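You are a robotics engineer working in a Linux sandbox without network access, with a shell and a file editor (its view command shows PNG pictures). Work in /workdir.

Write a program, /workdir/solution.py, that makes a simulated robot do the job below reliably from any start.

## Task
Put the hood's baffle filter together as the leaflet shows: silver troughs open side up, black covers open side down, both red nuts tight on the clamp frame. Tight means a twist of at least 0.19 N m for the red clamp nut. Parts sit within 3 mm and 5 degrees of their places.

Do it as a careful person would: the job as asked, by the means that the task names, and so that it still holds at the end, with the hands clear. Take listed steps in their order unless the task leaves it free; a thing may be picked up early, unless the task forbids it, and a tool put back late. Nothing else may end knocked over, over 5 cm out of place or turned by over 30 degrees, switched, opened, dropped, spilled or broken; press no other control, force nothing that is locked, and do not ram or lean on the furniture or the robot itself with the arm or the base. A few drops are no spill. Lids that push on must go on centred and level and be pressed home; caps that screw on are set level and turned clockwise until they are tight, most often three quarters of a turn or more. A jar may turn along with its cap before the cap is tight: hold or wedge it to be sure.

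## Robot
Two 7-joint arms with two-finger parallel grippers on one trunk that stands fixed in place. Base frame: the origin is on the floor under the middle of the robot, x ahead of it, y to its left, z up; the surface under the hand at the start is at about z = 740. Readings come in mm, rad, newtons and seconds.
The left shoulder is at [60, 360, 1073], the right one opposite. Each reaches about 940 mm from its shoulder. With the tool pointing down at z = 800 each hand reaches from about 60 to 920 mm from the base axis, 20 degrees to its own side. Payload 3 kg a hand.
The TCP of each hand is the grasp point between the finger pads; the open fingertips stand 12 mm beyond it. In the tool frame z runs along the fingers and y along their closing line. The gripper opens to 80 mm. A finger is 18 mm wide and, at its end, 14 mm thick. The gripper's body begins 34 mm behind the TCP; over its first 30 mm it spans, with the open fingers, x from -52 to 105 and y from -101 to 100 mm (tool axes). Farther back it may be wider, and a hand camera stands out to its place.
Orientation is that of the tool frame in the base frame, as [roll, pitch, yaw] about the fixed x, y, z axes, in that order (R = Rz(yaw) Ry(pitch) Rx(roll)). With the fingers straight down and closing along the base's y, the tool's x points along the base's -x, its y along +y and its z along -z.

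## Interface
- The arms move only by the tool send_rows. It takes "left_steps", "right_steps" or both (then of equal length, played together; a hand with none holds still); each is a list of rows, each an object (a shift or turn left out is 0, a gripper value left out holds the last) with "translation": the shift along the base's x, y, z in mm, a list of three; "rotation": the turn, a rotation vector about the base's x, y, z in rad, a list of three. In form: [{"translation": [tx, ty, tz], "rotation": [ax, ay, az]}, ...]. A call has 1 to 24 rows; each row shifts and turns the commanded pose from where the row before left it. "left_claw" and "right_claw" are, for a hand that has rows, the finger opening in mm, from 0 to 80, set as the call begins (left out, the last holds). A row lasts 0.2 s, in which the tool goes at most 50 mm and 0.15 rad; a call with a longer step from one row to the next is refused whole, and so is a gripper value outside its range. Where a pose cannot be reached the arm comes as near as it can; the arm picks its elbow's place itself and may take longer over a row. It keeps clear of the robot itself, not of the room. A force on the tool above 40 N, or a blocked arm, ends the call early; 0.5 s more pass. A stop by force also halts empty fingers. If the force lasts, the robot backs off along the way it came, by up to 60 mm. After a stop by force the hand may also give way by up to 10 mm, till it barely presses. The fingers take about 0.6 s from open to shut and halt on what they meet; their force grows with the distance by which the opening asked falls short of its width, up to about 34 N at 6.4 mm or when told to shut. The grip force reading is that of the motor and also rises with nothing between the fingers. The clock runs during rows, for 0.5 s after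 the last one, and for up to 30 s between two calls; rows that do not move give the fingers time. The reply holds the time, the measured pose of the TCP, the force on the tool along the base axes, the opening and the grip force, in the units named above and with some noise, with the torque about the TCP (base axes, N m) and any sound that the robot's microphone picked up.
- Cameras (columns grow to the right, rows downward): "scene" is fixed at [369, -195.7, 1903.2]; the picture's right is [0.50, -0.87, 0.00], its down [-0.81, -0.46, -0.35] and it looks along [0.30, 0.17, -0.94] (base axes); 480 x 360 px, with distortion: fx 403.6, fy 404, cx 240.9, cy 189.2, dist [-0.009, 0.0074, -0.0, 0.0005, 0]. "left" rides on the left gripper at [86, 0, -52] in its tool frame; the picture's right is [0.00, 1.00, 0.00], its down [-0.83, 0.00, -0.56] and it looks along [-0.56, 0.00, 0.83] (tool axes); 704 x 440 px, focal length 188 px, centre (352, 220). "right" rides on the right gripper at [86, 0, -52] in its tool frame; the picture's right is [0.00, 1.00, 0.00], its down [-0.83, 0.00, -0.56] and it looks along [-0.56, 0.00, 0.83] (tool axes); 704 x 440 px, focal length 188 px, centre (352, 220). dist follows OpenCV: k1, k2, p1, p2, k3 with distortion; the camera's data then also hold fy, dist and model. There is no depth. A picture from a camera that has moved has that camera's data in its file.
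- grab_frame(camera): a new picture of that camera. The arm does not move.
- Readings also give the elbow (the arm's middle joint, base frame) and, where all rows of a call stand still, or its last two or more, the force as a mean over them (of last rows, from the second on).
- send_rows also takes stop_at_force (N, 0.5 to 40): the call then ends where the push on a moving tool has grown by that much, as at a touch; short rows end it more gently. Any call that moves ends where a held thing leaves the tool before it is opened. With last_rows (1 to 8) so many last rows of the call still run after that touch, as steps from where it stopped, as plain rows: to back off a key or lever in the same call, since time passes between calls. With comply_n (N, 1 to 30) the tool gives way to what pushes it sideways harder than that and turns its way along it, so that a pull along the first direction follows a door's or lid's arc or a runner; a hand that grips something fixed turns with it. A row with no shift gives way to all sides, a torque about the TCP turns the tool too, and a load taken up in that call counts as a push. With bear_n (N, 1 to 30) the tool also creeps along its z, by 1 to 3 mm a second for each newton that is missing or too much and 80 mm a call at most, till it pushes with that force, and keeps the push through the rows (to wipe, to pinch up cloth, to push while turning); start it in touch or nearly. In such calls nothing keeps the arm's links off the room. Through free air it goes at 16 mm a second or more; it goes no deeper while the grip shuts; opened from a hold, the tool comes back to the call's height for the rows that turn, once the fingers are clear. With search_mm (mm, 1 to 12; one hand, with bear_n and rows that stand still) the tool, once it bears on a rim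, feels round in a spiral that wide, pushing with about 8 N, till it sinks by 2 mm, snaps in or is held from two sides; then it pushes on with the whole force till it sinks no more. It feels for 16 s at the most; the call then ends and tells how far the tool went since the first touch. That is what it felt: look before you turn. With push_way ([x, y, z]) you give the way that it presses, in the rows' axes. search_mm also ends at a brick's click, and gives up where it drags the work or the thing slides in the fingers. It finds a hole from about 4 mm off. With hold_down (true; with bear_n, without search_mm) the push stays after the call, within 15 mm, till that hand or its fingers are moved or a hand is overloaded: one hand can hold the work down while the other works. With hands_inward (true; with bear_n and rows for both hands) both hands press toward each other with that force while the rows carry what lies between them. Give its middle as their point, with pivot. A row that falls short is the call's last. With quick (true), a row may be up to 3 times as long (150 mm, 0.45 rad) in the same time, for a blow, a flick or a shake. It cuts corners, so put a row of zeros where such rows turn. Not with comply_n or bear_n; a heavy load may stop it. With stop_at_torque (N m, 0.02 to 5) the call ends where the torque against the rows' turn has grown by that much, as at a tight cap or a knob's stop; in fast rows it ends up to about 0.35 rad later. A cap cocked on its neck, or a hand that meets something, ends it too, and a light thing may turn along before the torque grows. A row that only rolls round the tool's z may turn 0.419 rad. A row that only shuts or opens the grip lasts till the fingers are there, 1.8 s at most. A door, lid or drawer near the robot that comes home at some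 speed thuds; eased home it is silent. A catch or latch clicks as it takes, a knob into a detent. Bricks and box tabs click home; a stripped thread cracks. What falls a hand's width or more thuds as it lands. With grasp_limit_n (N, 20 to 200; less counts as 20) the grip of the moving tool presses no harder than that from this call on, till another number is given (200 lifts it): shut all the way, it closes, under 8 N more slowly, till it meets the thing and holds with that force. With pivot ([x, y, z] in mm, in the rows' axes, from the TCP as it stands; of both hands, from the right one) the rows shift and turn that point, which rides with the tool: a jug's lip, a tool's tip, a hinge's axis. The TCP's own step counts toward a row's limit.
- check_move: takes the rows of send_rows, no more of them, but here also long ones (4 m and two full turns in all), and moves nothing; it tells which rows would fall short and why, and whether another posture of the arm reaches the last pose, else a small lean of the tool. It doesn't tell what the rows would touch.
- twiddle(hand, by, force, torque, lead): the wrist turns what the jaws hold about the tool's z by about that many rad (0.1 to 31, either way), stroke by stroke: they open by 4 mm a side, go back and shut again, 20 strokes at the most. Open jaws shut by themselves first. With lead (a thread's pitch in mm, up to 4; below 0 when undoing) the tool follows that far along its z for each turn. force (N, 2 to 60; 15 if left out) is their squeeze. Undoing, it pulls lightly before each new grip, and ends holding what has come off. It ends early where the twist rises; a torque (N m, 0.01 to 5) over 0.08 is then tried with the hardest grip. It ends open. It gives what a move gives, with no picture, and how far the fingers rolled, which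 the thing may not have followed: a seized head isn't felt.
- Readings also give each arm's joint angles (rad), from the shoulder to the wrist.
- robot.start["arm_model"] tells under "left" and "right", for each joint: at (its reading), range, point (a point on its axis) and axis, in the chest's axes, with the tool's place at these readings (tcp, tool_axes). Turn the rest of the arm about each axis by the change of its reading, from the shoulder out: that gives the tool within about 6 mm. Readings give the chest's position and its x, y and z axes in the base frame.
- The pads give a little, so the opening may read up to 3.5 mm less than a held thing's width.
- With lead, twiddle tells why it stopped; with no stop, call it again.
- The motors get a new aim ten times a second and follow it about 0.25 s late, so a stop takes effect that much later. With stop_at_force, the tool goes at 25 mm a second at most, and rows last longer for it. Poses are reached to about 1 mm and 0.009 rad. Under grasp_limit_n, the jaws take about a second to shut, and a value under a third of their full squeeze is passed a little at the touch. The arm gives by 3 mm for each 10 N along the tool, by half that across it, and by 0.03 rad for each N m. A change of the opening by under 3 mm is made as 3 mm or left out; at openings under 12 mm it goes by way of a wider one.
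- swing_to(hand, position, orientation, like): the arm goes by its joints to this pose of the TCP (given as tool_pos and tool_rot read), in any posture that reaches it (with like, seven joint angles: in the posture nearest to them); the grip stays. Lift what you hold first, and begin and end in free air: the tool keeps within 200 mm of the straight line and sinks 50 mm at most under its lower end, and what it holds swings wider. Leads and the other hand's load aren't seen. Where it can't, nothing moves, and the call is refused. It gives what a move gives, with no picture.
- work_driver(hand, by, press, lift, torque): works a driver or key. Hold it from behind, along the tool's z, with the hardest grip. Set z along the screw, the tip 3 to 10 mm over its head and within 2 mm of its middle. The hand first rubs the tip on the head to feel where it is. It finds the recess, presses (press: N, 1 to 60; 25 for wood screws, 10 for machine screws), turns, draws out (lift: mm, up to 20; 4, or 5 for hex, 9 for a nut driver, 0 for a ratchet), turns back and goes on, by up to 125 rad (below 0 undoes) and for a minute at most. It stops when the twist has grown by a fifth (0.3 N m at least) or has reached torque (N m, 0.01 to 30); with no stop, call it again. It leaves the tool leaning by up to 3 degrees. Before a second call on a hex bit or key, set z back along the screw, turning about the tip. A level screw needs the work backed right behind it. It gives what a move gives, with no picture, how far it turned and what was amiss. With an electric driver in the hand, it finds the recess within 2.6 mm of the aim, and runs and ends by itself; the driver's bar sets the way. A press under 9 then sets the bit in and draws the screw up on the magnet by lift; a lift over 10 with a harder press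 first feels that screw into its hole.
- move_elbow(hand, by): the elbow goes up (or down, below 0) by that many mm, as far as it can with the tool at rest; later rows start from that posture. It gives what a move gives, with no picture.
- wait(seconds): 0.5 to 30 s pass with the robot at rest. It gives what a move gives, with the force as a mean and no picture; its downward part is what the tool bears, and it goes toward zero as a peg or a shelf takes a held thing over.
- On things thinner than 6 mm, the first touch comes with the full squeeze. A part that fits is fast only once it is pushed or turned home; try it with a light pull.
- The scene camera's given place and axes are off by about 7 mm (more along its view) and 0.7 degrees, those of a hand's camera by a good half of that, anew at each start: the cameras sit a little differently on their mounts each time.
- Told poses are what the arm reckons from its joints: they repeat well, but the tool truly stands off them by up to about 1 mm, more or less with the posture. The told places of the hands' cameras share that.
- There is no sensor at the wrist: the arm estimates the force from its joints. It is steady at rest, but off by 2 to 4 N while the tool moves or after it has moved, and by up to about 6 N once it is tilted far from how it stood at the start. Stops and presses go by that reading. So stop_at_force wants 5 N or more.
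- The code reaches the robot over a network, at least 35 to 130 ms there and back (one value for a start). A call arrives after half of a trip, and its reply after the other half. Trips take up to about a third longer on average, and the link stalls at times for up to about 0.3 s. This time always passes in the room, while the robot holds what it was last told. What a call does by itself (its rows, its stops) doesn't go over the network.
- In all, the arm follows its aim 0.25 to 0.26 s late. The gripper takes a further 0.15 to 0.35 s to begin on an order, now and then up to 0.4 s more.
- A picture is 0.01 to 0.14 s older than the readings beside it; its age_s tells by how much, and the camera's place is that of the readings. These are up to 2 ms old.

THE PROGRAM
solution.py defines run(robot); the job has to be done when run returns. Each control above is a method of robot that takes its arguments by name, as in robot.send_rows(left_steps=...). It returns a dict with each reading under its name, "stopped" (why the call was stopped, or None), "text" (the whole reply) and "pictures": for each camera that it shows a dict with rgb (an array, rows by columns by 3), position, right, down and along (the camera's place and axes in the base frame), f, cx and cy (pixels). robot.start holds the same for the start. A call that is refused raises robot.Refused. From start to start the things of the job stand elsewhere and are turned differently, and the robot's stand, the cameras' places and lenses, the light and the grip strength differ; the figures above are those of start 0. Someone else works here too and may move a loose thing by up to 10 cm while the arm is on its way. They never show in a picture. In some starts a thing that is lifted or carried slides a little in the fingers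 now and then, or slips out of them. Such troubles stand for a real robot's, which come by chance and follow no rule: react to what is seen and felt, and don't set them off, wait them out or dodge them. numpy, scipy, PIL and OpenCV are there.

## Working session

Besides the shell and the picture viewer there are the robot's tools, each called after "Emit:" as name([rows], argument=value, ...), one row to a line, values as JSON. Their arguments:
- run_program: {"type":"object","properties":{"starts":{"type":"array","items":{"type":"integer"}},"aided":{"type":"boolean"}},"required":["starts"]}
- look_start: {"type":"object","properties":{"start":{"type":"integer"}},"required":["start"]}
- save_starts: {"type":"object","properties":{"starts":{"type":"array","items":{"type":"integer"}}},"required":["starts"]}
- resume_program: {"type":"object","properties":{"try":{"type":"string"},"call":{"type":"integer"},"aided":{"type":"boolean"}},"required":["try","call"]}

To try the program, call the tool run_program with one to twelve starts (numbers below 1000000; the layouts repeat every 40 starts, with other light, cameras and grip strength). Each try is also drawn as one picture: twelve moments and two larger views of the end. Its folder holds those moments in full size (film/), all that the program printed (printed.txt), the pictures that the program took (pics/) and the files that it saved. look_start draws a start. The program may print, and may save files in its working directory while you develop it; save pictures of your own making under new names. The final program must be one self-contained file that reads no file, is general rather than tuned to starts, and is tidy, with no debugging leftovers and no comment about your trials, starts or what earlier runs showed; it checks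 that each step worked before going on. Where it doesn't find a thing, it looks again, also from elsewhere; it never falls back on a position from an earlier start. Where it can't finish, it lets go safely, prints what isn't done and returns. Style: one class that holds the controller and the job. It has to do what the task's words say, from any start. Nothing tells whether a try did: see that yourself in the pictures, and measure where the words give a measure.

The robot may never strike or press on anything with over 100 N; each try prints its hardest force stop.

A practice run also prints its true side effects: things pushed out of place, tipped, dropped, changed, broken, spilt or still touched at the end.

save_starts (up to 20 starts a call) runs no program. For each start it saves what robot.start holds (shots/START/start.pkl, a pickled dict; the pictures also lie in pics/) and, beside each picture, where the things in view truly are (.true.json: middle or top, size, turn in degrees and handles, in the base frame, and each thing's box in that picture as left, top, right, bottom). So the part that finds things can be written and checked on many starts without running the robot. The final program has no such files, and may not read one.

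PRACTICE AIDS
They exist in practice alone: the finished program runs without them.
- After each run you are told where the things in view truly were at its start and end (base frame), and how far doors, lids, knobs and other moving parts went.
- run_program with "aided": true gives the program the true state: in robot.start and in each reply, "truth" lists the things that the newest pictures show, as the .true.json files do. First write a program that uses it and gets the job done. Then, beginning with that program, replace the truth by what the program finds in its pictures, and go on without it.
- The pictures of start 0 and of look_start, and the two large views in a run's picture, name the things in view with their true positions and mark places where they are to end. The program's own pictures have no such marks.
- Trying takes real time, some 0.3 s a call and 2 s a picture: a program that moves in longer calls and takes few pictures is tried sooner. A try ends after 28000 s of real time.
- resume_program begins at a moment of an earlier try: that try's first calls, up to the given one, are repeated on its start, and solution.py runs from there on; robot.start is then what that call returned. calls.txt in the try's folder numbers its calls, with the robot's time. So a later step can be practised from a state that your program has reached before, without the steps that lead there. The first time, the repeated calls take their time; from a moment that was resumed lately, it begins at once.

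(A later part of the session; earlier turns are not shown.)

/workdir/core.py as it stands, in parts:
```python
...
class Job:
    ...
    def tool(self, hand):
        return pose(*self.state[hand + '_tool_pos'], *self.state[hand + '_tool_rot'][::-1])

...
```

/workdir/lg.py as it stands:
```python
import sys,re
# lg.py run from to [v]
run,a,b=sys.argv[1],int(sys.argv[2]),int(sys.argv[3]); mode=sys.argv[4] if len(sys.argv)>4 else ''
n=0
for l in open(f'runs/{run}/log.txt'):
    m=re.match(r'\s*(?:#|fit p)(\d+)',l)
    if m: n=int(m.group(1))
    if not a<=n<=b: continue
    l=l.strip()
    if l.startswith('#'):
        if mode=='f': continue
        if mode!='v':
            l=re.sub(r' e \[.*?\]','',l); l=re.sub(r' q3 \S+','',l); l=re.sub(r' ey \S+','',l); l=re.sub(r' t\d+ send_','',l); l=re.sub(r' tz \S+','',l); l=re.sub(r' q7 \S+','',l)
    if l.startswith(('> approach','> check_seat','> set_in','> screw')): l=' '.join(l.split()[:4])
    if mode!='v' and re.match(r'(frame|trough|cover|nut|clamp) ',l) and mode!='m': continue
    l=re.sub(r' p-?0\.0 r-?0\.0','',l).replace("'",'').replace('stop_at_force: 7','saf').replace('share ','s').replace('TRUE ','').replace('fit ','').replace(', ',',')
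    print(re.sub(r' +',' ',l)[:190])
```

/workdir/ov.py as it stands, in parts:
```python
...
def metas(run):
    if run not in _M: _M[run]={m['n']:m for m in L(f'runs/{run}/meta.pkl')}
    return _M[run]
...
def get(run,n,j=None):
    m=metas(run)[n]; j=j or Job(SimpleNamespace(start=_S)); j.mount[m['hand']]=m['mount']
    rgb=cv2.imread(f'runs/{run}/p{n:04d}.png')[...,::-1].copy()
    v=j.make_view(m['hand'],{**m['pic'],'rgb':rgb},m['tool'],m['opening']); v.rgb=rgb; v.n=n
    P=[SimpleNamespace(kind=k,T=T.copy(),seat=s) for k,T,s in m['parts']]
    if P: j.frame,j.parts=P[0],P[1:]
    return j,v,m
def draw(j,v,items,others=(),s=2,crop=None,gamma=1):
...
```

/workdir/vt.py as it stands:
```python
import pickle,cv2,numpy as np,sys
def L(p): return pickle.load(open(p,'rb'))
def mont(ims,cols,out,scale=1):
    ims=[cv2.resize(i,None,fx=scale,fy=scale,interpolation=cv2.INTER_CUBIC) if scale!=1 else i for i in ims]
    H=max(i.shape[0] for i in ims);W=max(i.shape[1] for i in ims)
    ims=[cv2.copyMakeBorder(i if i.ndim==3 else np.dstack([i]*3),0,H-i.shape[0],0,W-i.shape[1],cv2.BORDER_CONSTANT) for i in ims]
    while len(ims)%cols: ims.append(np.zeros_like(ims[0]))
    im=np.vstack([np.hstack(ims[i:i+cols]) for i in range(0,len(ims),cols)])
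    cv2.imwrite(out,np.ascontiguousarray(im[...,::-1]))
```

```bash
cd /workdir && cat runs/022_start26/printed.txt | tail -20; grep -E '^\s*#(38[0-9]|39[0-9]|45[0-9]|46[0-3]) ' runs/022_start26/log.txt | sed 's/ e \[[^]]*\]//' | cut -c1-170 | head -40; grep -n "fit.*nut" runs/022_start26/log.txt | cut -c1-140 | head -30
```

```text
The baffle filter is together and both nuts are tight.
t715 calls 467 elbow 424 no_approach#197 no_pick#197
      #380 t574 send_ r24 (636.9 142.0 785.6|y-133.8 p0.1 r0.0) o 24.7 F [2.4, 1.9, 0.0] tz 0.14 q3 0.49 q7 -3.01 ey -196 {'stop_at_torque': 0.2}
      #381 t576 send_ r6 (636.8 141.7 785.5|y-167.8 p-0.1 r0.0) o 24.7 F [0.5, 1.5, -1.4] tz 0.33 q3 0.41 q7 -2.46 ey -189 
      #382 t577 send_ r1 (636.8 141.7 785.5|y-168.4 p-0.1 r0.0) o 37.6 F [-0.3, 0.7, -1.3] tz -0.01 q3 0.40 q7 -2.45 ey -187 {'right_claw': 38}
    #384 t578 send_ r1 (636.9 141.7 785.6|y-168.4 p-0.1 r0.0) o 41.4 F [-0.1, 0.7, -1.2] tz -0.01 q3 0.40 q7 -2.45 ey -187 {'right_claw': 42}
    #385 t580 send_ r7 (636.3 142.2 860.0|y-168.4 p-0.1 r0.0) o 41.4 F [1.0, 0.1, 0.4] tz 0.05 q3 0.43 q7 -2.45 ey -197 
    #386 t582 swing r0 (636.3 142.2 860.2|y-168.4 p-0.1 r-0.1) o 41.4 F [1.5, 1.2, -1.6] tz 0.07 q3 0.02 q7 -2.62 ey -162 
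    #387 t587 send_ r24 (682.1 -335.9 855.0|y0.9 p0.2 r0.3) o 41.4 F [0.6, 2.1, -1.0] tz 0.12 q3 -0.66 q7 -0.33 ey -253 {'right_claw': 42}
    #388 t588 send_ r2 (682.5 -338.3 855.0|y0.1 p0.2 r0.2) o 41.4 F [0.9, 2.1, 0.3] tz 0.14 q3 -0.66 q7 -0.32 ey -253 {'right_claw': 42}
    #390 t590 send_ r4 (680.7 -337.9 790.8|y0.1 p0.2 r0.2) o 41.4 F [0.4, 0.4, 1.2] tz 0.05 q3 -0.59 q7 -0.38 ey -244 
    #392 t591 send_ r4 (681.8 -339.0 774.3|y0.1 p-0.3 r-0.1) o 41.4 F [1.1, 0.7, 0.3] tz 0.15 q3 -0.56 q7 -0.39 ey -244 
  #393 t593 send_ r5 (681.2 -339.2 754.4|y0.1 p-0.3 r-0.1) o 41.4 F [0.7, 1.4, -0.2] tz 0.06 q3 -0.53 q7 -0.40 ey -245 {'stop_at_force': 7}
  #394 t594 send_ r1 (681.2 -339.1 754.4|y0.1 p-0.3 r-0.1) o 24.7 F [0.4, 1.4, -0.2] tz 0.07 q3 -0.53 q7 -0.40 ey -243 {'right_claw': 0}
  #395 t597 send_ r7 (681.6 -338.4 823.3|y0.1 p-0.3 r-0.1) o 24.7 F [1.3, -0.1, -2.1] tz 0.0 q3 -0.64 q7 -0.36 ey -245 
  #397 t602 send_ r24 (394.0 119.3 825.1|y46.9 p-0.2 r0.0) o 24.7 F [-0.1, -0.7, -1.5] tz 0.07 q3 -0.41 q7 -0.11 ey -144 
  #399 t604 send_ r4 (414.8 141.9 824.4|y45.0 p-0.1 r-0.1) o 24.7 F [0.8, 2.1, 1.7] tz 0.03 q3 -0.41 q7 -0.08 ey -129 
    #450 t691 send_ r3 (415.9 138.2 785.2|y-133.4 p-0.2 r0.2) o 38.4 F [0.1, 0.8, 0.5] tz 0.03 q3 0.27 q7 -2.80 ey -182 
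    #451 t692 send_ r1 (415.7 138.3 785.2|y-133.3 p-0.2 r0.2) o 24.7 F [-0.6, 2.3, 0.0] tz 0.01 q3 0.27 q7 -2.80 ey -182 {'right_claw': 0}
      #452 t694 send_ r24 (416.2 138.5 785.1|y-168.9 p-0.3 r-0.1) o 24.7 F [0.5, 2.6, 0.5] tz -0.05 q3 0.18 q7 -2.26 ey -172 {'stop_at_torque': 0.2}
      #453 t696 send_ r6 (416.1 138.4 785.1|y157.4 p-0.4 r-0.1) o 25.1 F [1.7, 0.9, 0.4] tz 0.22 q3 0.08 q7 -1.75 ey -162 
      #454 t697 send_ r1 (416.1 138.4 785.1|y156.8 p-0.4 r-0.0) o 38.0 F [0.4, -0.5, -0.3] tz 0.05 q3 0.08 q7 -1.74 ey -161 {'right_claw': 38}
    #455 t698 send_ r1 (416.1 138.4 785.1|y156.8 p-0.4 r-0.0) o 38.0 F [0.4, -0.5, -0.3] tz 0.04 q3 0.08 q7 -1.74 ey -161 {'right_claw': 38}
    #457 t699 send_ r4 (416.4 138.1 785.2|y-127.2 p-0.2 r-0.0) o 38.0 F [1.4, 1.0, -0.6] tz -0.05 q3 0.33 q7 -2.87 ey -188 
    #458 t700 send_ r3 (414.5 139.5 785.7|y-127.6 p-0.2 r0.0) o 38.0 F [1.0, 0.1, -1.5] tz 0.06 q3 0.33 q7 -2.86 ey -188 
    #459 t702 send_ r1 (414.9 139.2 785.7|y-128.1 p-0.2 r0.0) o 25.1 F [2.4, -1.2, -0.9] tz 0.05 q3 0.33 q7 -2.85 ey -188 {'right_claw': 0}
      #460 t703 send_ r24 (414.8 139.4 785.5|y-136.4 p-0.2 r-0.0) o 24.7 F [2.3, 0.0, -0.4] tz 0.2 q3 0.29 q7 -2.73 ey -182 {'stop_at_torque': 0.2}
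      #461 t704 send_ r6 (414.8 139.7 785.5|y-170.4 p0.0 r0.2) o 24.7 F [0.0, 1.8, 0.3] tz 0.18 q3 0.19 q7 -2.21 ey -172 
      #462 t706 send_ r1 (414.8 139.7 785.5|y-171.0 p0.0 r0.3) o 37.6 F [-0.7, 1.4, 0.5] tz -0.06 q3 0.18 q7 -2.20 ey -172 {'right_claw': 38}
423:    fit p311 nut (511.8 4.6 740.0|y0.0 p-0.0 r0.0) share 0.88 TRUE d[-0.2 -0.4  0.5] yaw -36.0 tilt 0
425:    fit p313 nut (512.3 5.2 740.0|y-0.0 p0.0 r-0.0) share 0.87 TRUE d[0.3 0.2 0.5] yaw -36.0 tilt 0
430:  fit p318 nut (512.7 5.7 808.0|y-135.1 p-0.0 r-0.0) share 0.89 TRUE d[-0.3  0.7 -0.5] yaw 8.9 tilt 0
433:  fit p320 nut (616.8 127.5 809.1|y-133.2 p-0.0 r-0.0) share 0.86 TRUE d[ 0.8  1.5 -1.4] yaw 8.8 tilt 0
439:  fit p325 nut (635.3 149.0 786.0|y-133.1 p-0.0 r0.0) share 0.93 TRUE d[ 0.3  1.  -0.5] yaw 8.9 tilt 0
442:  fit p327 nut (636.8 149.3 785.2|y-133.1 p-0.0 r-0.0) share 0.86 TRUE d[ 0.8  0.3 -0.3] yaw 8.9 tilt 0
449:    fit p332 nut (636.3 147.6 773.5|y-178.1 p-0.0 r-0.0) share 0.89 TRUE d[-0.7 -1.4 -1. ] yaw 80.9 tilt 0
457:    fit p339 nut (636.4 147.0 772.6|y-178.1 p-0.0 r-0.0) share 0.86 TRUE d[-0.6 -1.  -0.9] yaw 32.9 tilt 0
464:    fit p345 nut (636.4 146.2 771.8|y-178.1 p-0.0 r-0.0) share 0.92 TRUE d[-0.6 -0.8 -0.7] yaw -16.1 tilt 0
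470:    fit p350 nut (636.4 146.2 771.5|y-178.1 p-0.0 r-0.0) share 0.90 TRUE d[-0.6 -0.8  0. ] yaw -65.1 tilt 0
476:    fit p355 nut (636.5 145.4 770.1|y-178.1 p-0.0 r-0.0) share 0.89 TRUE d[-0.5 -1.6 -0.4] yaw 64.9 tilt 0
483:    fit p361 nut (636.8 144.9 769.8|y-178.1 p-0.0 r-0.0) share 0.86 TRUE d[-0.2 -1.1  0.3] yaw 15.9 tilt 0
490:    fit p367 nut (636.6 143.2 767.8|y-178.1 p-0.0 r-0.0) share 0.89 TRUE d[-0.4 -1.8 -0.7] yaw -32.1 tilt 0
500:    fit p375 nut (637.1 142.0 767.3|y-178.1 p-0.0 r-0.0) share 0.81 TRUE d[ 1.1 -1.  -1.2] yaw -0.1 tilt 0
510:      fit p383 nut (636.3 141.3 768.5|y-178.1 p-0.0 r-0.0) share 0.87 TRUE d[-0.7 -0.7 -0. ] yaw 1.9 tilt 0
518:    fit p389 nut (680.9 -338.5 740.0|y-0.0 p-0.0 r-0.0) share 0.89 TRUE d[-1.1 -0.5  0.5] yaw -48.0 tilt 0
520:    fit p391 nut (681.3 -338.5 740.0|y-0.0 p-0.0 r-0.0) share 0.91 TRUE d[-0.7 -0.5  0.5] yaw -48.0 tilt 0
525:  fit p396 nut (682.9 -338.5 807.8|y-179.9 p-0.0 r-0.0) share 0.94 TRUE d[ 0.9 -0.5 -0.7] yaw -46.9 tilt 0
528:  fit p398 nut (394.5 119.5 810.5|y-133.1 p0.0 r-0.0) share 0.91 TRUE d[0.5 0.5 0. ] yaw -47.1 tilt 0
535:  fit p404 nut (414.4 141.7 784.7|y-135.3 p0.0 r0.0) share 0.92 TRUE d[ 0.4 -0.3  0.2] yaw -47.3 tilt 0
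542:    fit p409 nut (414.4 140.8 773.9|y179.7 p-0.0 r-0.0) share 0.84 TRUE d[ 0.4 -1.2 -0.6] yaw 21.7 tilt 0
549:    fit p415 nut (414.5 140.2 773.3|y179.7 p-0.0 r-0.0) share 0.90 TRUE d[-0.5 -0.8 -0.2] yaw -47.3 tilt 0
555:    fit p420 nut (414.7 140.4 772.7|y179.7 p-0.0 r-0.0) share 0.89 TRUE d[-0.3 -0.6  0.2] yaw 60.7 tilt 0
561:    fit p425 nut (414.7 140.4 771.9|y179.7 p-0.0 r-0.0) share 0.90 TRUE d[-0.3 -0.6  0.4] yaw -14.3 tilt 0
568:    fit p431 nut (414.7 140.0 771.5|y179.7 p-0.0 r-0.0) share 0.90 TRUE d[-0.3  0.   1. ] yaw -84.3 tilt 0
574:    fit p436 nut (415.4 138.9 770.3|y179.7 p-0.0 r-0.0) share 0.87 TRUE d[-0.6 -1.1 -0.2] yaw 23.7 tilt 0
581:    fit p442 nut (415.4 138.2 769.4|y179.7 p-0.0 r-0.0) share 0.94 TRUE d[-0.6 -0.8 -0.1] yaw -45.3 tilt 0
588:    fit p448 nut (415.5 138.3 768.8|y179.7 p-0.0 r-0.0) share 0.83 TRUE d[-0.5 -0.7  0.3] yaw 62.7 tilt 0
598:    fit p456 nut (414.5 139.2 767.6|y179.7 p-0.0 r-0.0) share 0.83 TRUE d[-1.5  0.2 -0.9] yaw -59.3 tilt 0
607:      fit p463 nut (413.6 139.7 767.6|y179.7 p-0.0 r-0.0) share 0.91 TRUE d[-1.4 -0.3 -0.9] yaw -58.3 tilt 0
```

View /workdir/runs/022_start26/film.png

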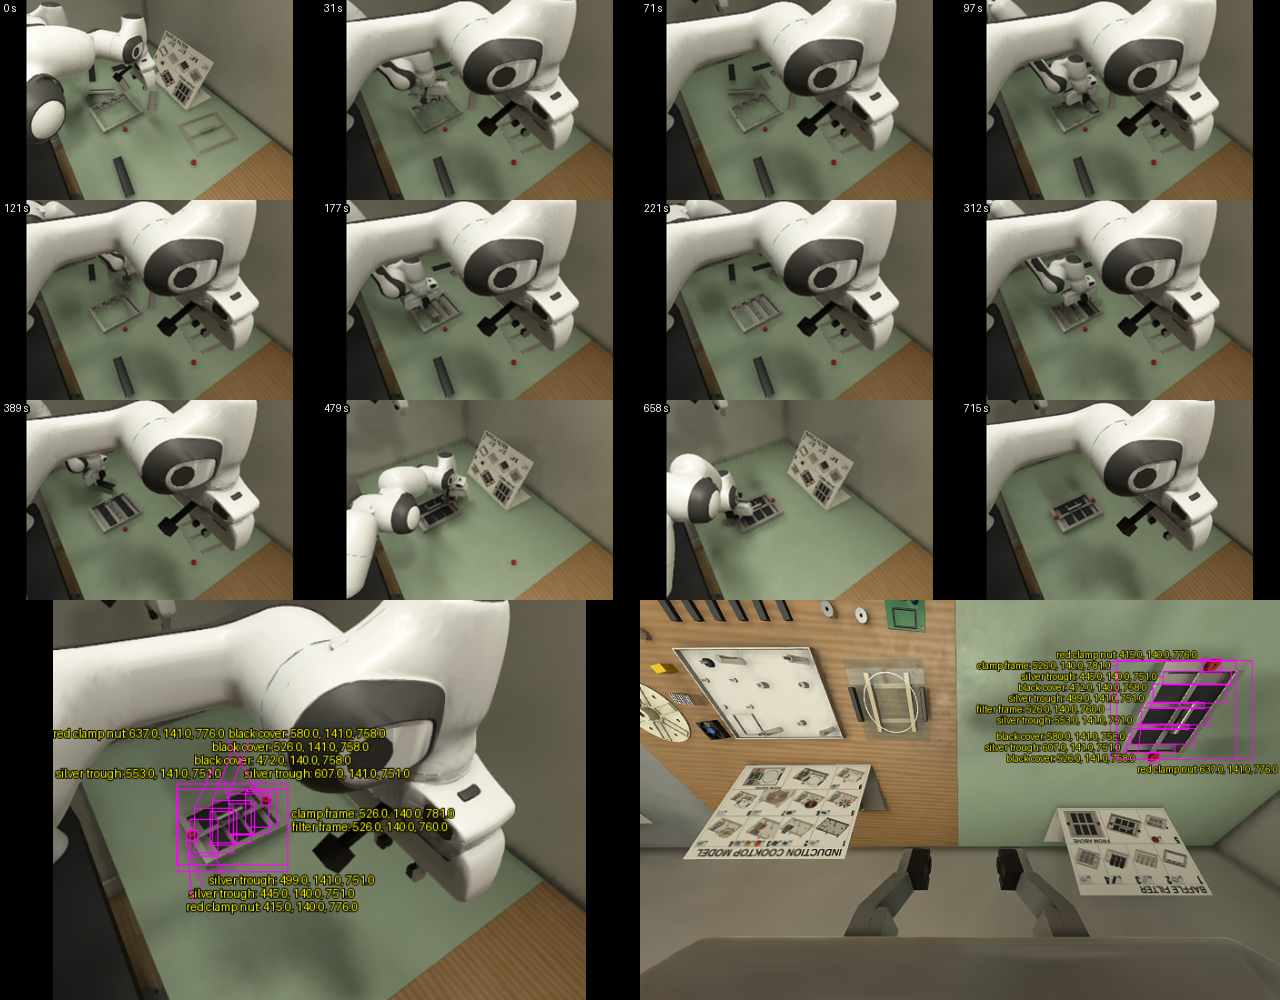

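```bash
cd /workdir && python lg.py 022_start0 40 70 | cut -c1-150; echo; python lg.py 022_start10 78 100 | cut -c1-150
```

```text
p40 trough (484.3 56.2 740.0|y125.4) s0.85 d[-0.7 1.2 0. ] yaw -0.6 tilt 0
#41 l4 (463.6 54.7 792.0|y-54.4 p0.2 r-0.1) o 19.6 F [1.1,-0.7,2.2]
p42 trough (484.6 56.1 740.0|y125.4) s0.89 d[-0.4 1.1 0. ] yaw -0.6 tilt 0
#43 l4 (463.0 52.9 776.1|y-54.4 p0.2 r-0.2) o 19.6 F [2.0,0.3,1.8]
#44 l5 (463.7 53.0 757.1|y-54.4 p0.2 r-0.1) o 19.6 F [1.1,-1.2,0.7] {saf}
#45 l1 (463.8 53.1 757.0|y-54.4 p0.2 r-0.1) o 2.4 F [1.3,-1.3,0.6] {left_claw: 0}
#46 l6 (463.7 53.4 801.4|y-54.5 p0.0 r-0.1) o 0.0 F [1.2,-1.1,-0.5]
>> stopped in row 4 (left hand): the held thing left the tool; the commanded pose is now the measured one
> recover
> locate left
#47 l6 (463.4 53.7 859.9|y-54.5 p0.0 r-0.1) o 0.0 F [0.2,-2.3,-0.7]
#48 t94 swing l0 (463.3 54.2 859.6|y-54.5 p-0.1 r0.0) o 0.0 F [1.7,-2.8,0.0]
#49 l6 (484.6 55.6 860.1|y-81.5) o 80.0 F [-1.1,-0.8,-1.4] {left_claw: 80}
#51 l14 (484.8 55.8 860.4|y10.3 p0.1 r-0.2) o 80.0 F [-0.1,-2.5,-0.7] {left_claw: 80}
p52 frame (685.2 38.2 740.0|y-96.3) s0.64 d[-0.8 -0.8 -0. ] yaw -0.3 tilt 0
#53 l8 (484.6 56.1 860.4|y50.4 p0.1 r-0.2) o 80.0 F [1.6,-0.2,0.6] {left_claw: 80}
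#55 t105 swing l0 (484.8 55.9 860.4|y50.3 p0.1 r-0.2) o 80.0 F [1.1,0.6,1.3]
#56 l13 (484.5 56.0 860.0|y-35.4 p0.1 r0.1) o 80.0 F [-0.5,-0.6,0.5] {left_claw: 80}
#58 l13 (485.0 56.2 860.5|y-121.4 p-0.1 r0.0) o 80.0 F [1.6,0.7,2.3] {left_claw: 80}
Traceback (most recent call last):
File "solution.py",line 1284,in run
try: j.run()
~~~~~^^
File "solution.py",line 198,in run
self.fill(seat)
~~~~~~~~~^^^^^^
File "solution.py",line 1263,in fill
return Job.fill(s,seat)
~~~~~~~~^^^^^^^^
File "solution.py",line 234,in fill
if self.pick(plan):
~~~~~~~~~^^^^^^
File "solution.py",line 1272,in f
try: r=getattr(Job,name)(s,*a,**k)
~~~~~~~~~~~~~~~~~^^^^^^^^^^
File "solution.py",line 290,in pick
self.recover()
~~~~~~~~~~~~^^
File "solution.py",line 1272,in f
try: r=getattr(Job,name)(s,*a,**k)
~~~~~~~~~~~~~~~~~^^^^^^^^^^
File "solution.py",line 461,in recover
self.locate(held.hand,held.part)
~~~~~~~~~~~^^^^^^^^^^^^^^^^^^^^^^
File "solution.py",line 1272,in f
try: r=getattr(Job,name)(s,*a,**k)
~~~~~~~~~~~~~~~~~^^^^^^^^^^
File "solution.py",line 381,in locate
self.parts.remove(part)
~~~~~~~~~~~~~~~~~^^^^^^
ValueError: The truth value of an array with more than one element is ambiguous. Use a.any() or a.all()

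#78 l4 (587.6 241.2 793.0|y-87.8 p0.4 r-0.2) o 18.1 F [-0.7,1.3,-0.9]
p79 trough (608.1 232.0 740.0|y92.1) s0.95 d[ 0.1 -0. 0. ] yaw 0.1 tilt 0
#80 l4 (588.3 241.9 776.9|y-87.8 p-0.3 r-0.1) o 18.1 F [0.6,0.5,-1.0]
#81 l6 (588.2 241.5 756.1|y-87.8 p-0.3 r-0.1) o 18.1 F [-1.0,-1.1,1.4] {saf}
#82 l1 (588.2 241.5 756.1|y-88.2 p-0.3 r-0.1) o 2.4 F [-0.4,-0.9,2.6] {left_claw: 0}
#83 l6 (588.4 240.8 808.4|y-87.9 p-0.3 r-0.0) o 2.4 F [0.3,-1.6,-2.2]
p84 trough (608.4 231.5 791.4|y92.4 p-1.0 r-0.1) s0.93 d[ 1.4 0.4 -0.6] yaw 0.4 tilt 0
> set_in left trough
#85 l10 (637.1 67.0 810.3|y-90.2 p-1.0 r-0.5) o 0.0 F [0.1,-0.5,-0.6]
>> stopped in row 9 (left hand): the held thing left the tool; the commanded pose is now the measured one
> recover
> locate left
#86 l6 (637.0 66.4 860.1|y-90.2 p-1.0 r-0.5) o 0.0 F [0.3,-0.6,-0.9]
#87 t142 swing l0 (637.4 66.3 859.7|y-90.3 p-1.0 r-0.5) o 0.0 F [0.2,-0.6,-1.0]
#88 l5 (655.9 56.8 860.2|y-72.8) o 79.9 F [-0.4,-0.1,2.1] {left_claw: 80}
#90 l14 (656.0 56.6 860.5|y19.0) o 79.9 F [0.3,0.2,0.3] {left_claw: 80}
p91 frame (630.2 25.8 740.0|y179.6) s0.73 d[0.2 0.8 0. ] yaw -0.4 tilt 0
p91 trough (654.8 23.7 744.1|y-89.5 p-0.2 r0.0) s0.15 d[-56.2 -0.2 0.1] yaw 0.5 tilt 0
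#92 t149 swing l0 (655.9 56.7 860.6|y19.0 p0.0 r0.1) o 79.9 F [-0.3,-0.6,0.5]
#93 l7 (656.3 56.4 860.1|y59.1 p0.2 r-0.0) o 79.9 F [0.2,-1.0,0.6] {left_claw: 80}
#95 l13 (656.6 56.8 860.1|y-27.0 p-0.2 r-0.1) o 79.9 F [0.2,-0.9,-1.2] {left_claw: 80}
#97 l13 (656.7 56.8 859.5|y-113.1) o 79.9 F [0.1,0.4,-0.7] {left_claw: 80}
Traceback (most recent call last):
File "solution.py",line 1284,in run
try: j.run()
~~~~~^^
File "solution.py",line 198,in run
self.fill(seat)
~~~~~~~~~^^^^^^
File "solution.py",line 1263,in fill
return Job.fill(s,seat)
~~~~~~~~^^^^^^^^
File "solution.py",line 235,in fill
self.set_in(plan,seat)
~~~~~~~~~~~^^^^^^^^^^^^
File "solution.py",line 1272,in f
try: r=getattr(Job,name)(s,*a,**k)
~~~~~~~~~~~~~~~~~^^^^^^^^^^
File "solution.py",line 341,in set_in
return self.recover()
~~~~~~~~~~~~^^
File "solution.py",line 1272,in f
try: r=getattr(Job,name)(s,*a,**k)
~~~~~~~~~~~~~~~~~^^^^^^^^^^
File "solution.py",line 461,in recover
self.locate(held.hand,held.part)
~~~~~~~~~~~^^^^^^^^^^^^^^^^^^^^^^
File "solution.py",line 1272,in f
try: r=getattr(Job,name)(s,*a,**k)
~~~~~~~~~~~~~~~~~^^^^^^^^^^
File "solution.py",line 381,in locate
self.parts.remove(part)
~~~~~~~~~~~~~~~~~^^^^^^
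ValueError: The truth value of an array with more than one element is ambiguous. Use a.any() or a.all()
```

```bash
cd /workdir && cat > t1.py <<'E'
from ov import *
ims=[]
for n in (89,91,94,96):
    j,v,m=get('022_start10',n); ims.append(v.rgb[::-1,::-1])
im=np.vstack([np.hstack(ims[:2]),np.hstack(ims[2:])]); cv2.imwrite('v/a.png',im[...,::-1])
for t in m['truth']: print(t)
E
python t1.py | cut -c1-220
```

```text
{'name': 'filter frame', 'centre': [630.0, 25.0, 760.0], 'size': [240.0, 200.0, 40.0], 'yaw': 0.0, 'tilt': 0, 'foot_top_z': [740.0, 780.0]}
{'name': 'silver trough', 'centre': [711.0, 24.0, 751.0], 'size': [40.0, 160.0, 14.0], 'yaw': 0.0, 'tilt': 0, 'foot_top_z': [744.0, 758.0]}
{'name': 'silver trough', 'centre': [648.0, 85.0, 765.0], 'size': [40.0, 160.0, 14.0], 'yaw': 0.0, 'tilt': 13, 'foot_top_z': [740.0, 789.0]}
{'name': 'silver trough', 'centre': [714.0, 225.0, 747.0], 'size': [40.0, 160.0, 14.0], 'yaw': -2.0, 'tilt': 0, 'foot_top_z': [740.0, 754.0]}
{'name': 'silver trough', 'centre': [782.0, 310.0, 747.0], 'size': [40.0, 160.0, 14.0], 'yaw': 178.0, 'tilt': 0, 'foot_top_z': [740.0, 754.0]}
{'name': 'black cover', 'centre': [620.0, 362.0, 747.0], 'size': [40.0, 186.0, 14.0], 'yaw': -98.0, 'tilt': 0, 'foot_top_z': [740.0, 754.0]}
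{'name': 'black cover', 'centre': [718.0, 463.0, 747.0], 'size': [40.0, 186.0, 14.0], 'yaw': 105.0, 'tilt': 0, 'foot_top_z': [740.0, 754.0]}
{'name': 'black cover', 'centre': [541.0, -410.0, 747.0], 'size': [40.0, 186.0, 14.0], 'yaw': 4.0, 'tilt': 0, 'foot_top_z': [740.0, 754.0]}
{'name': 'clamp frame', 'centre': [790.0, -406.0, 756.0], 'size': [240.0, 200.0, 32.0], 'yaw': -97.0, 'tilt': 0, 'foot_top_z': [740.0, 772.0]}
{'name': 'red clamp nut', 'centre': [636.0, -205.0, 747.0], 'size': [26.0, 26.0, 15.0], 'yaw': 132.0, 'tilt': 0, 'foot_top_z': [740.0, 755.0]}
{'name': 'red clamp nut', 'centre': [734.0, -223.0, 747.0], 'size': [26.0, 26.0, 15.0], 'yaw': 137.0, 'tilt': 0, 'foot_top_z': [740.0, 755.0]}
{'name': 'baffle filter leaflet', 'centre': [968.0, -14.0, 873.0], 'size': [420.0, 193.0, 265.0], 'yaw': -90.0, 'tilt': 0, 'foot_top_z': [740.0, 1005.0]}
```

View /workdir/v/a.png

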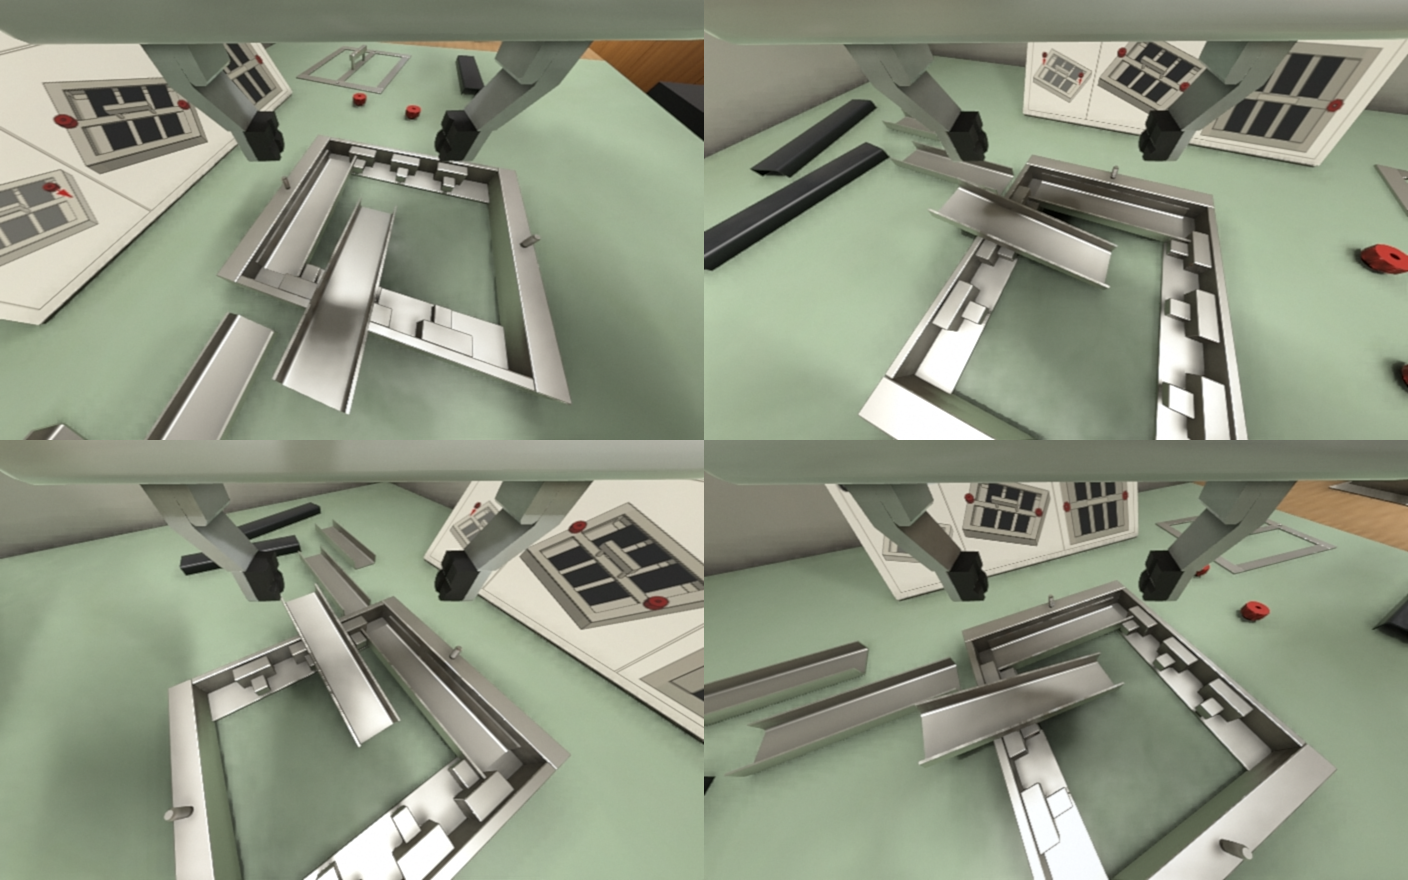

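```bash
cd /workdir && for r in runs/*; do [ -f $r/log.txt ] && echo "$(basename $r) picks=$(grep -c '> pick' $r/log.txt) slips=$(grep -c 'left the tool' $r/log.txt) $(grep -B1 'left the tool' $r/log.txt | grep '#' | awk '{printf "%s %s ",$1,$2}')"; done | tail -26; python lg.py 022_start30 62 73 | cut -c1-140;  python lg.py 022_start2 135 150 | cut -c1-140; python lg.py 022_start3 193 207 | cut -c1-140
```

```text
021_start0 picks=37 slips=2 #1093 t1346 #1450 t1808 
021_start10 picks=5 slips=1 #54 t98 
022_start0 picks=1 slips=1 #46 t91 
022_start10 picks=2 slips=1 #85 t139 
022_start2 picks=6 slips=0 
022_start26 picks=11 slips=0 
022_start3 picks=8 slips=0 
022_start30 picks=1 slips=1 #71 t129 
#62 l11 (491.5 373.1 856.5|y39.0 p0.1 r0.1) o 16.8 F [0.5,-1.8,-1.7] {left_claw: 18}
p63 trough (489.7 393.1 740.0|y38.0) s0.93 d[-0.3 1.1 0. ] yaw -1.0 tilt 0
#64 l4 (493.5 371.8 792.8|y38.1 p0.2 r0.1) o 16.8 F [0.9,0.9,-1.0]
p65 trough (489.8 393.4 740.0|y38.0) s0.92 d[-0.2 1.4 0. ] yaw -1.0 tilt 0
#66 l4 (494.1 372.5 776.6|y38.1 p0.2 r0.1) o 16.8 F [1.1,0.2,-0.3]
#67 l6 (494.1 372.7 756.2|y38.2 p0.2 r0.1) o 16.8 F [1.2,-0.9,0.4] {saf}
#68 l1 (494.2 372.7 756.3|y38.2 p0.2 r0.1) o 2.5 F [1.3,-0.8,0.3] {left_claw: 0}
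#69 l6 (493.9 372.4 808.3|y38.1 p0.1 r-0.0) o 2.5 F [-0.7,-0.5,-2.4]
p70 trough (489.5 393.8 792.3|y37.7 p-0.0 r-0.2) s0.97 d[-0.6 0.8 0.3] yaw -0.3 tilt 0
> set_in left trough
#71 l24 (536.6 325.0 808.8|y9.3 p0.1 r0.0) o 0.0 F [0.1,-0.2,-1.8]
>> stopped in row 6 (left hand): the held thing left the tool; the commanded pose is now the measured one
> recover
> locate left
#72 l6 (535.9 324.9 859.8|y9.3 p0.1 r0.0) o 0.0 F [0.8,-0.5,-1.9]
#73 l10 (543.5 346.2 860.4|y-47.6 p0.1 r0.0) o 79.9 F [1.1,-1.8,-2.2] {left_claw: 80}
p135 trough (523.6 76.7 745.6|y96.2 p-0.3 r-0.0) s0.54 d[ 2.6 1.7 -3.4] yaw 0.2 tilt 2
p135 frame (550.0 77.3 740.0|y-173.8) s0.36 d[1. 0.3 0. ] yaw 0.2 tilt 0
#136 l6 (499.1 113.6 795.5|y-84.4 p-2.1 r-0.1) o 2.4 F [-0.2,-0.2,-1.0]
p137 trough (523.7 75.3 774.6|y96.1 p-0.9 r-0.0) s0.59 d[ 2.7 -0.8 -5.4] yaw 0.1 tilt 2
p137 frame (550.1 77.5 740.0|y-173.9) s0.49 d[1.1 0.5 0. ] yaw 0.1 tilt 0
#138 l3 (498.8 113.8 813.2|y-84.4 p-2.9 r-0.2) o 2.4 F [-0.1,-1.2,-0.8]
#139 l4 (498.9 114.3 788.0|y-84.5 p-2.9 r-0.2) o 2.4 F [-1.1,-0.8,-0.6]
#140 l3 (498.6 113.9 788.2|y-84.1 p-3.1 r-0.4) o 2.4 F [-0.9,-0.6,-0.6]
#141 l3 (498.1 113.4 788.3|y-84.3 p-3.2 r-0.1) o 2.4 F [-1.6,0.0,0.1]
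#142 l3 (498.7 113.0 787.3|y-84.1 p-3.1 r-0.1) o 2.4 F [-1.2,-0.9,0.0]
p143 trough (523.3 74.4 767.5|y96.4 p0.2 r-0.0) s0.62 d[ 2.3 -1.6 -5.5] yaw 0.4 tilt 3
p143 frame (550.2 77.6 740.0|y-173.8) s0.53 d[1.2 0.6 0. ] yaw 0.2 tilt 0
#144 l3 (498.4 113.1 778.8|y-84.2 p-3.2 r-0.1) o 2.4 F [-2.0,-0.9,-0.9] {saf}
p145 trough (523.3 74.3 759.4|y96.4 p0.5 r0.0) s0.57 d[ 2.3 -1.6 -4.6] yaw 0.4 tilt 3
p145 frame (550.2 77.5 740.0|y-173.7) s0.47 d[1.2 0.5 0. ] yaw 0.3 tilt 0
#146 l4 (499.0 112.6 765.9|y-84.2 p-3.2 r0.0) o 2.4 F [0.6,-2.8,-0.8] {saf}
p147 trough (523.8 74.0 747.4|y96.4 p0.8 r-0.1) s0.54 d[ 2.7 -0.9 -3.6] yaw 0.4 tilt 3
p147 frame (549.7 77.2 740.0|y-173.7) s0.33 d[ 0.7 -0.8 0. ] yaw 0.3 tilt 0
> recover
#148 l5 (498.8 113.0 810.1|y-84.2 p-3.2 r-0.1) o 2.4 F [0.0,-1.3,-1.4]
> set_down
#149 l15 (812.1 179.9 810.0|y-74.3 p-2.2 r-0.2) o 2.4 F [-0.7,-1.2,-1.5]
#150 l5 (812.5 179.7 768.1|y-74.3 p-2.2 r-0.2) o 2.4 F [-0.7,-0.8,-1.9]
#193 l3 (630.4 183.8 790.6|y-81.1 p-17.0 r0.1) o 2.3 F [0.6,-0.4,1.1]
#194 l3 (630.8 183.7 791.0|y-81.5 p-17.1 r-0.3) o 2.3 F [-0.6,-0.9,0.7]
#195 l3 (629.8 183.6 790.8|y-81.4 p-17.0 r0.2) o 2.3 F [-0.4,0.1,0.6]
#196 l3 (630.4 184.1 789.8|y-81.4 p-17.1 r0.0) o 2.3 F [0.2,-0.9,1.9]
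p197 trough (617.7 139.9 767.5|y-81.5 p-0.3 r-0.0) s0.77 d[-1.3 -0.1 -1.5] yaw -0.5 tilt 1
p197 frame (697.4 151.7 740.0|y-171.3) s0.76 d[0.4 0.7 0. ] yaw -0.3 tilt 0
#198 l3 (630.1 183.7 790.4|y-81.4 p-17.0 r0.1) o 2.3 F [0.5,-0.1,1.8]
p199 trough (617.3 140.0 768.1|y-81.4 p-0.2 r0.0) s0.83 d[-0.7 -0. -0.9] yaw -0.4 tilt 1
p199 frame (697.1 152.0 740.0|y-171.3) s0.76 d[0.1 1. 0. ] yaw -0.3 tilt 0
#200 l3 (629.9 183.5 781.6|y-81.3 p-16.9 r0.1) o 2.3 F [0.8,-1.9,3.1] {saf}
p201 trough (617.1 139.5 759.0|y-81.3 p-0.1 r0.0) s0.65 d[-0.9 -0.5 -1. ] yaw -0.3 tilt 0
p201 frame (696.9 152.0 740.0|y-171.3) s0.71 d[-0.1 1. 0. ] yaw -0.3 tilt 0
#202 l3 (630.1 183.7 773.5|y-81.4 p-17.0 r0.1) o 2.3 F [1.1,0.6,-0.1] {saf}
>> stopped in row 3 (left hand): the force on the tool changed by as much as was asked; the commanded pose now lies on the rows line,as far 
p203 trough (616.3 148.1 752.9|y-81.4 p-0.2 r-0.0) s0.58 d[-1.7 8.1 0.9] yaw -0.4 tilt 0
p203 frame (696.9 152.0 740.0|y-171.5) s0.54 d[0.9 1. 0. ] yaw -0.5 tilt 0
#204 l5 (630.1 183.4 796.2|y-81.4 p-17.0 r0.1) o 2.3 F [0.4,-0.4,1.8]
p205 trough (617.4 139.1 773.4|y-81.2) s0.38 d[-0.6 -0.9 -1.6] yaw -0.2 tilt 0
p205 frame (697.0 152.6 740.0|y-171.4) s0.77 d[1. 1.6 0. ] yaw -0.4 tilt 0
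> recover
#206 l4 (630.1 183.5 814.6|y-81.4 p-17.0 r0.1) o 2.3 F [-0.9,-0.6,0.7]
> set_down
#207 l10 (759.2 330.3 815.3|y-81.4 p-17.0 r0.2) o 2.3 F [0.4,0.2,0.3]
```

```bash
cd /workdir && python lg.py 022_start2 112 135 | cut -c1-150; cat > t1.py <<'E'
from ov import *
ims=[]
for n in (125,127,143,147):
    ns=sorted(metas('022_start2')); n=min(ns,key=lambda k:abs(k-n))
    j,v,m=get('022_start2',n); print(n)
    T=v.tool@m['held'][1] if m['held'] else None
    ims.append(draw(j,v,[(m['held'][0],T)] if m['held'] else [],s=2,crop=(150,60,554,400)))
im=np.vstack([np.hstack(ims[:2]),np.hstack(ims[2:])]); cv2.imwrite('v/a.png',im[...,::-1])
E
python t1.py
```

```text
#113 l14 (576.7 81.2 859.4|y17.4 p0.3 r-0.2) o 80.1 F [-1.4,-0.5,1.3] {left_claw: 80}
p114 frame (549.4 77.4 740.0|y-173.7) s0.82 d[0.4 0.4 0. ] yaw 0.3 tilt 0
p114 trough (576.7 80.2 744.6|y-83.8 p-0.1 r0.0) s0.64 d[0.7 0.2 0.6] yaw 0.2 tilt 0
> pick left trough grip(40.0 19.2 16.5|y180.0) at(844.0 151.0 740.0|y108.0)
> approach left trough
#115 l14 (813.2 184.1 855.9|y-72.1) o 17.8 F [-1.4,-0.1,-0.5] {left_claw: 18}
p116 trough (843.6 145.5 740.0|y107.0) s0.70 d[0.6 0.5 0. ] yaw 1.0 tilt 0
#117 l4 (813.3 179.0 791.6|y-72.9 p0.0 r-0.2) o 17.8 F [-1.3,-0.6,0.2]
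p118 trough (843.5 144.8 740.0|y106.3) s0.80 d[ 0.5 -0.2 0. ] yaw 0.3 tilt 0
#119 l4 (813.7 178.8 776.6|y-73.4 p0.0 r-0.1) o 17.8 F [-0.9,-0.8,1.0]
#120 l3 (813.5 177.6 775.9|y-73.9 p-0.1 r-0.1) o 17.8 F [-0.9,-0.2,0.7]
#121 l5 (813.7 177.5 757.0|y-73.9 p-0.1 r-0.1) o 17.8 F [-1.4,-1.4,0.5] {saf}
#122 l1 (813.7 177.5 757.0|y-73.8 p-0.1 r-0.1) o 2.4 F [-1.4,-1.3,0.5] {left_claw: 0}
#123 l6 (813.9 177.9 809.6|y-73.9 p0.0 r-0.1) o 2.4 F [-0.7,-0.9,-0.6]
p124 trough (844.6 144.4 791.4|y106.4 p0.6 r0.0) s0.73 d[ 2.6 -0.5 -1.6] yaw 0.4 tilt 0
> set_in left trough
#125 l15 (494.5 143.7 811.7|y-83.9 p0.7 r0.1) o 2.4 F [0.3,-1.4,-0.9]
p126 trough (519.5 105.9 790.3|y96.6 p-2.5 r-0.2) s0.69 d[ 2.5 -1.4 -3.7] yaw 0.6 tilt 1
p126 frame (550.9 77.1 740.0|y-173.9) s0.64 d[1.9 0.1 0. ] yaw 0.1 tilt 0
#127 l4 (499.5 113.6 812.7|y-84.4 p-1.6 r-0.1) o 2.4 F [-1.0,0.2,0.0]
#128 l4 (498.8 114.6 786.9|y-84.4 p-1.6 r-0.1) o 2.4 F [-0.6,-0.2,-0.9]
#129 l3 (499.6 113.4 787.5|y-84.1 p-1.9 r-0.4) o 2.4 F [-0.6,-0.7,-0.3]
#130 l3 (499.3 113.2 787.6|y-84.4 p-2.1 r-0.1) o 2.4 F [-1.6,-0.1,-1.9]
p131 trough (523.9 74.5 768.9|y96.2 p0.9 r0.0) s0.68 d[ 2.9 -1.3 -3.1] yaw 0.2 tilt 2
p131 frame (550.8 77.5 740.0|y-173.8) s0.51 d[1.8 0.5 0. ] yaw 0.2 tilt 0
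#132 l4 (499.9 112.9 777.8|y-84.4 p-2.1 r-0.1) o 2.4 F [-0.6,-1.8,-1.7] {saf}
p133 trough (524.3 74.2 759.3|y96.1 p1.2 r-0.0) s0.65 d[ 2.2 -1.7 -2.7] yaw 0.1 tilt 2
p133 frame (550.5 77.7 740.0|y-173.7) s0.47 d[1.5 0.7 0. ] yaw 0.3 tilt 0
#134 l4 (499.5 112.8 764.8|y-84.4 p-2.1 r-0.1) o 2.4 F [-0.2,-1.2,-1.5] {saf}
p135 trough (523.6 76.7 745.6|y96.2 p-0.3 r-0.0) s0.54 d[ 2.6 1.7 -3.4] yaw 0.2 tilt 2
p135 frame (550.0 77.3 740.0|y-173.8) s0.36 d[1. 0.3 0. ] yaw 0.2 tilt 0
124
126
143
147
```

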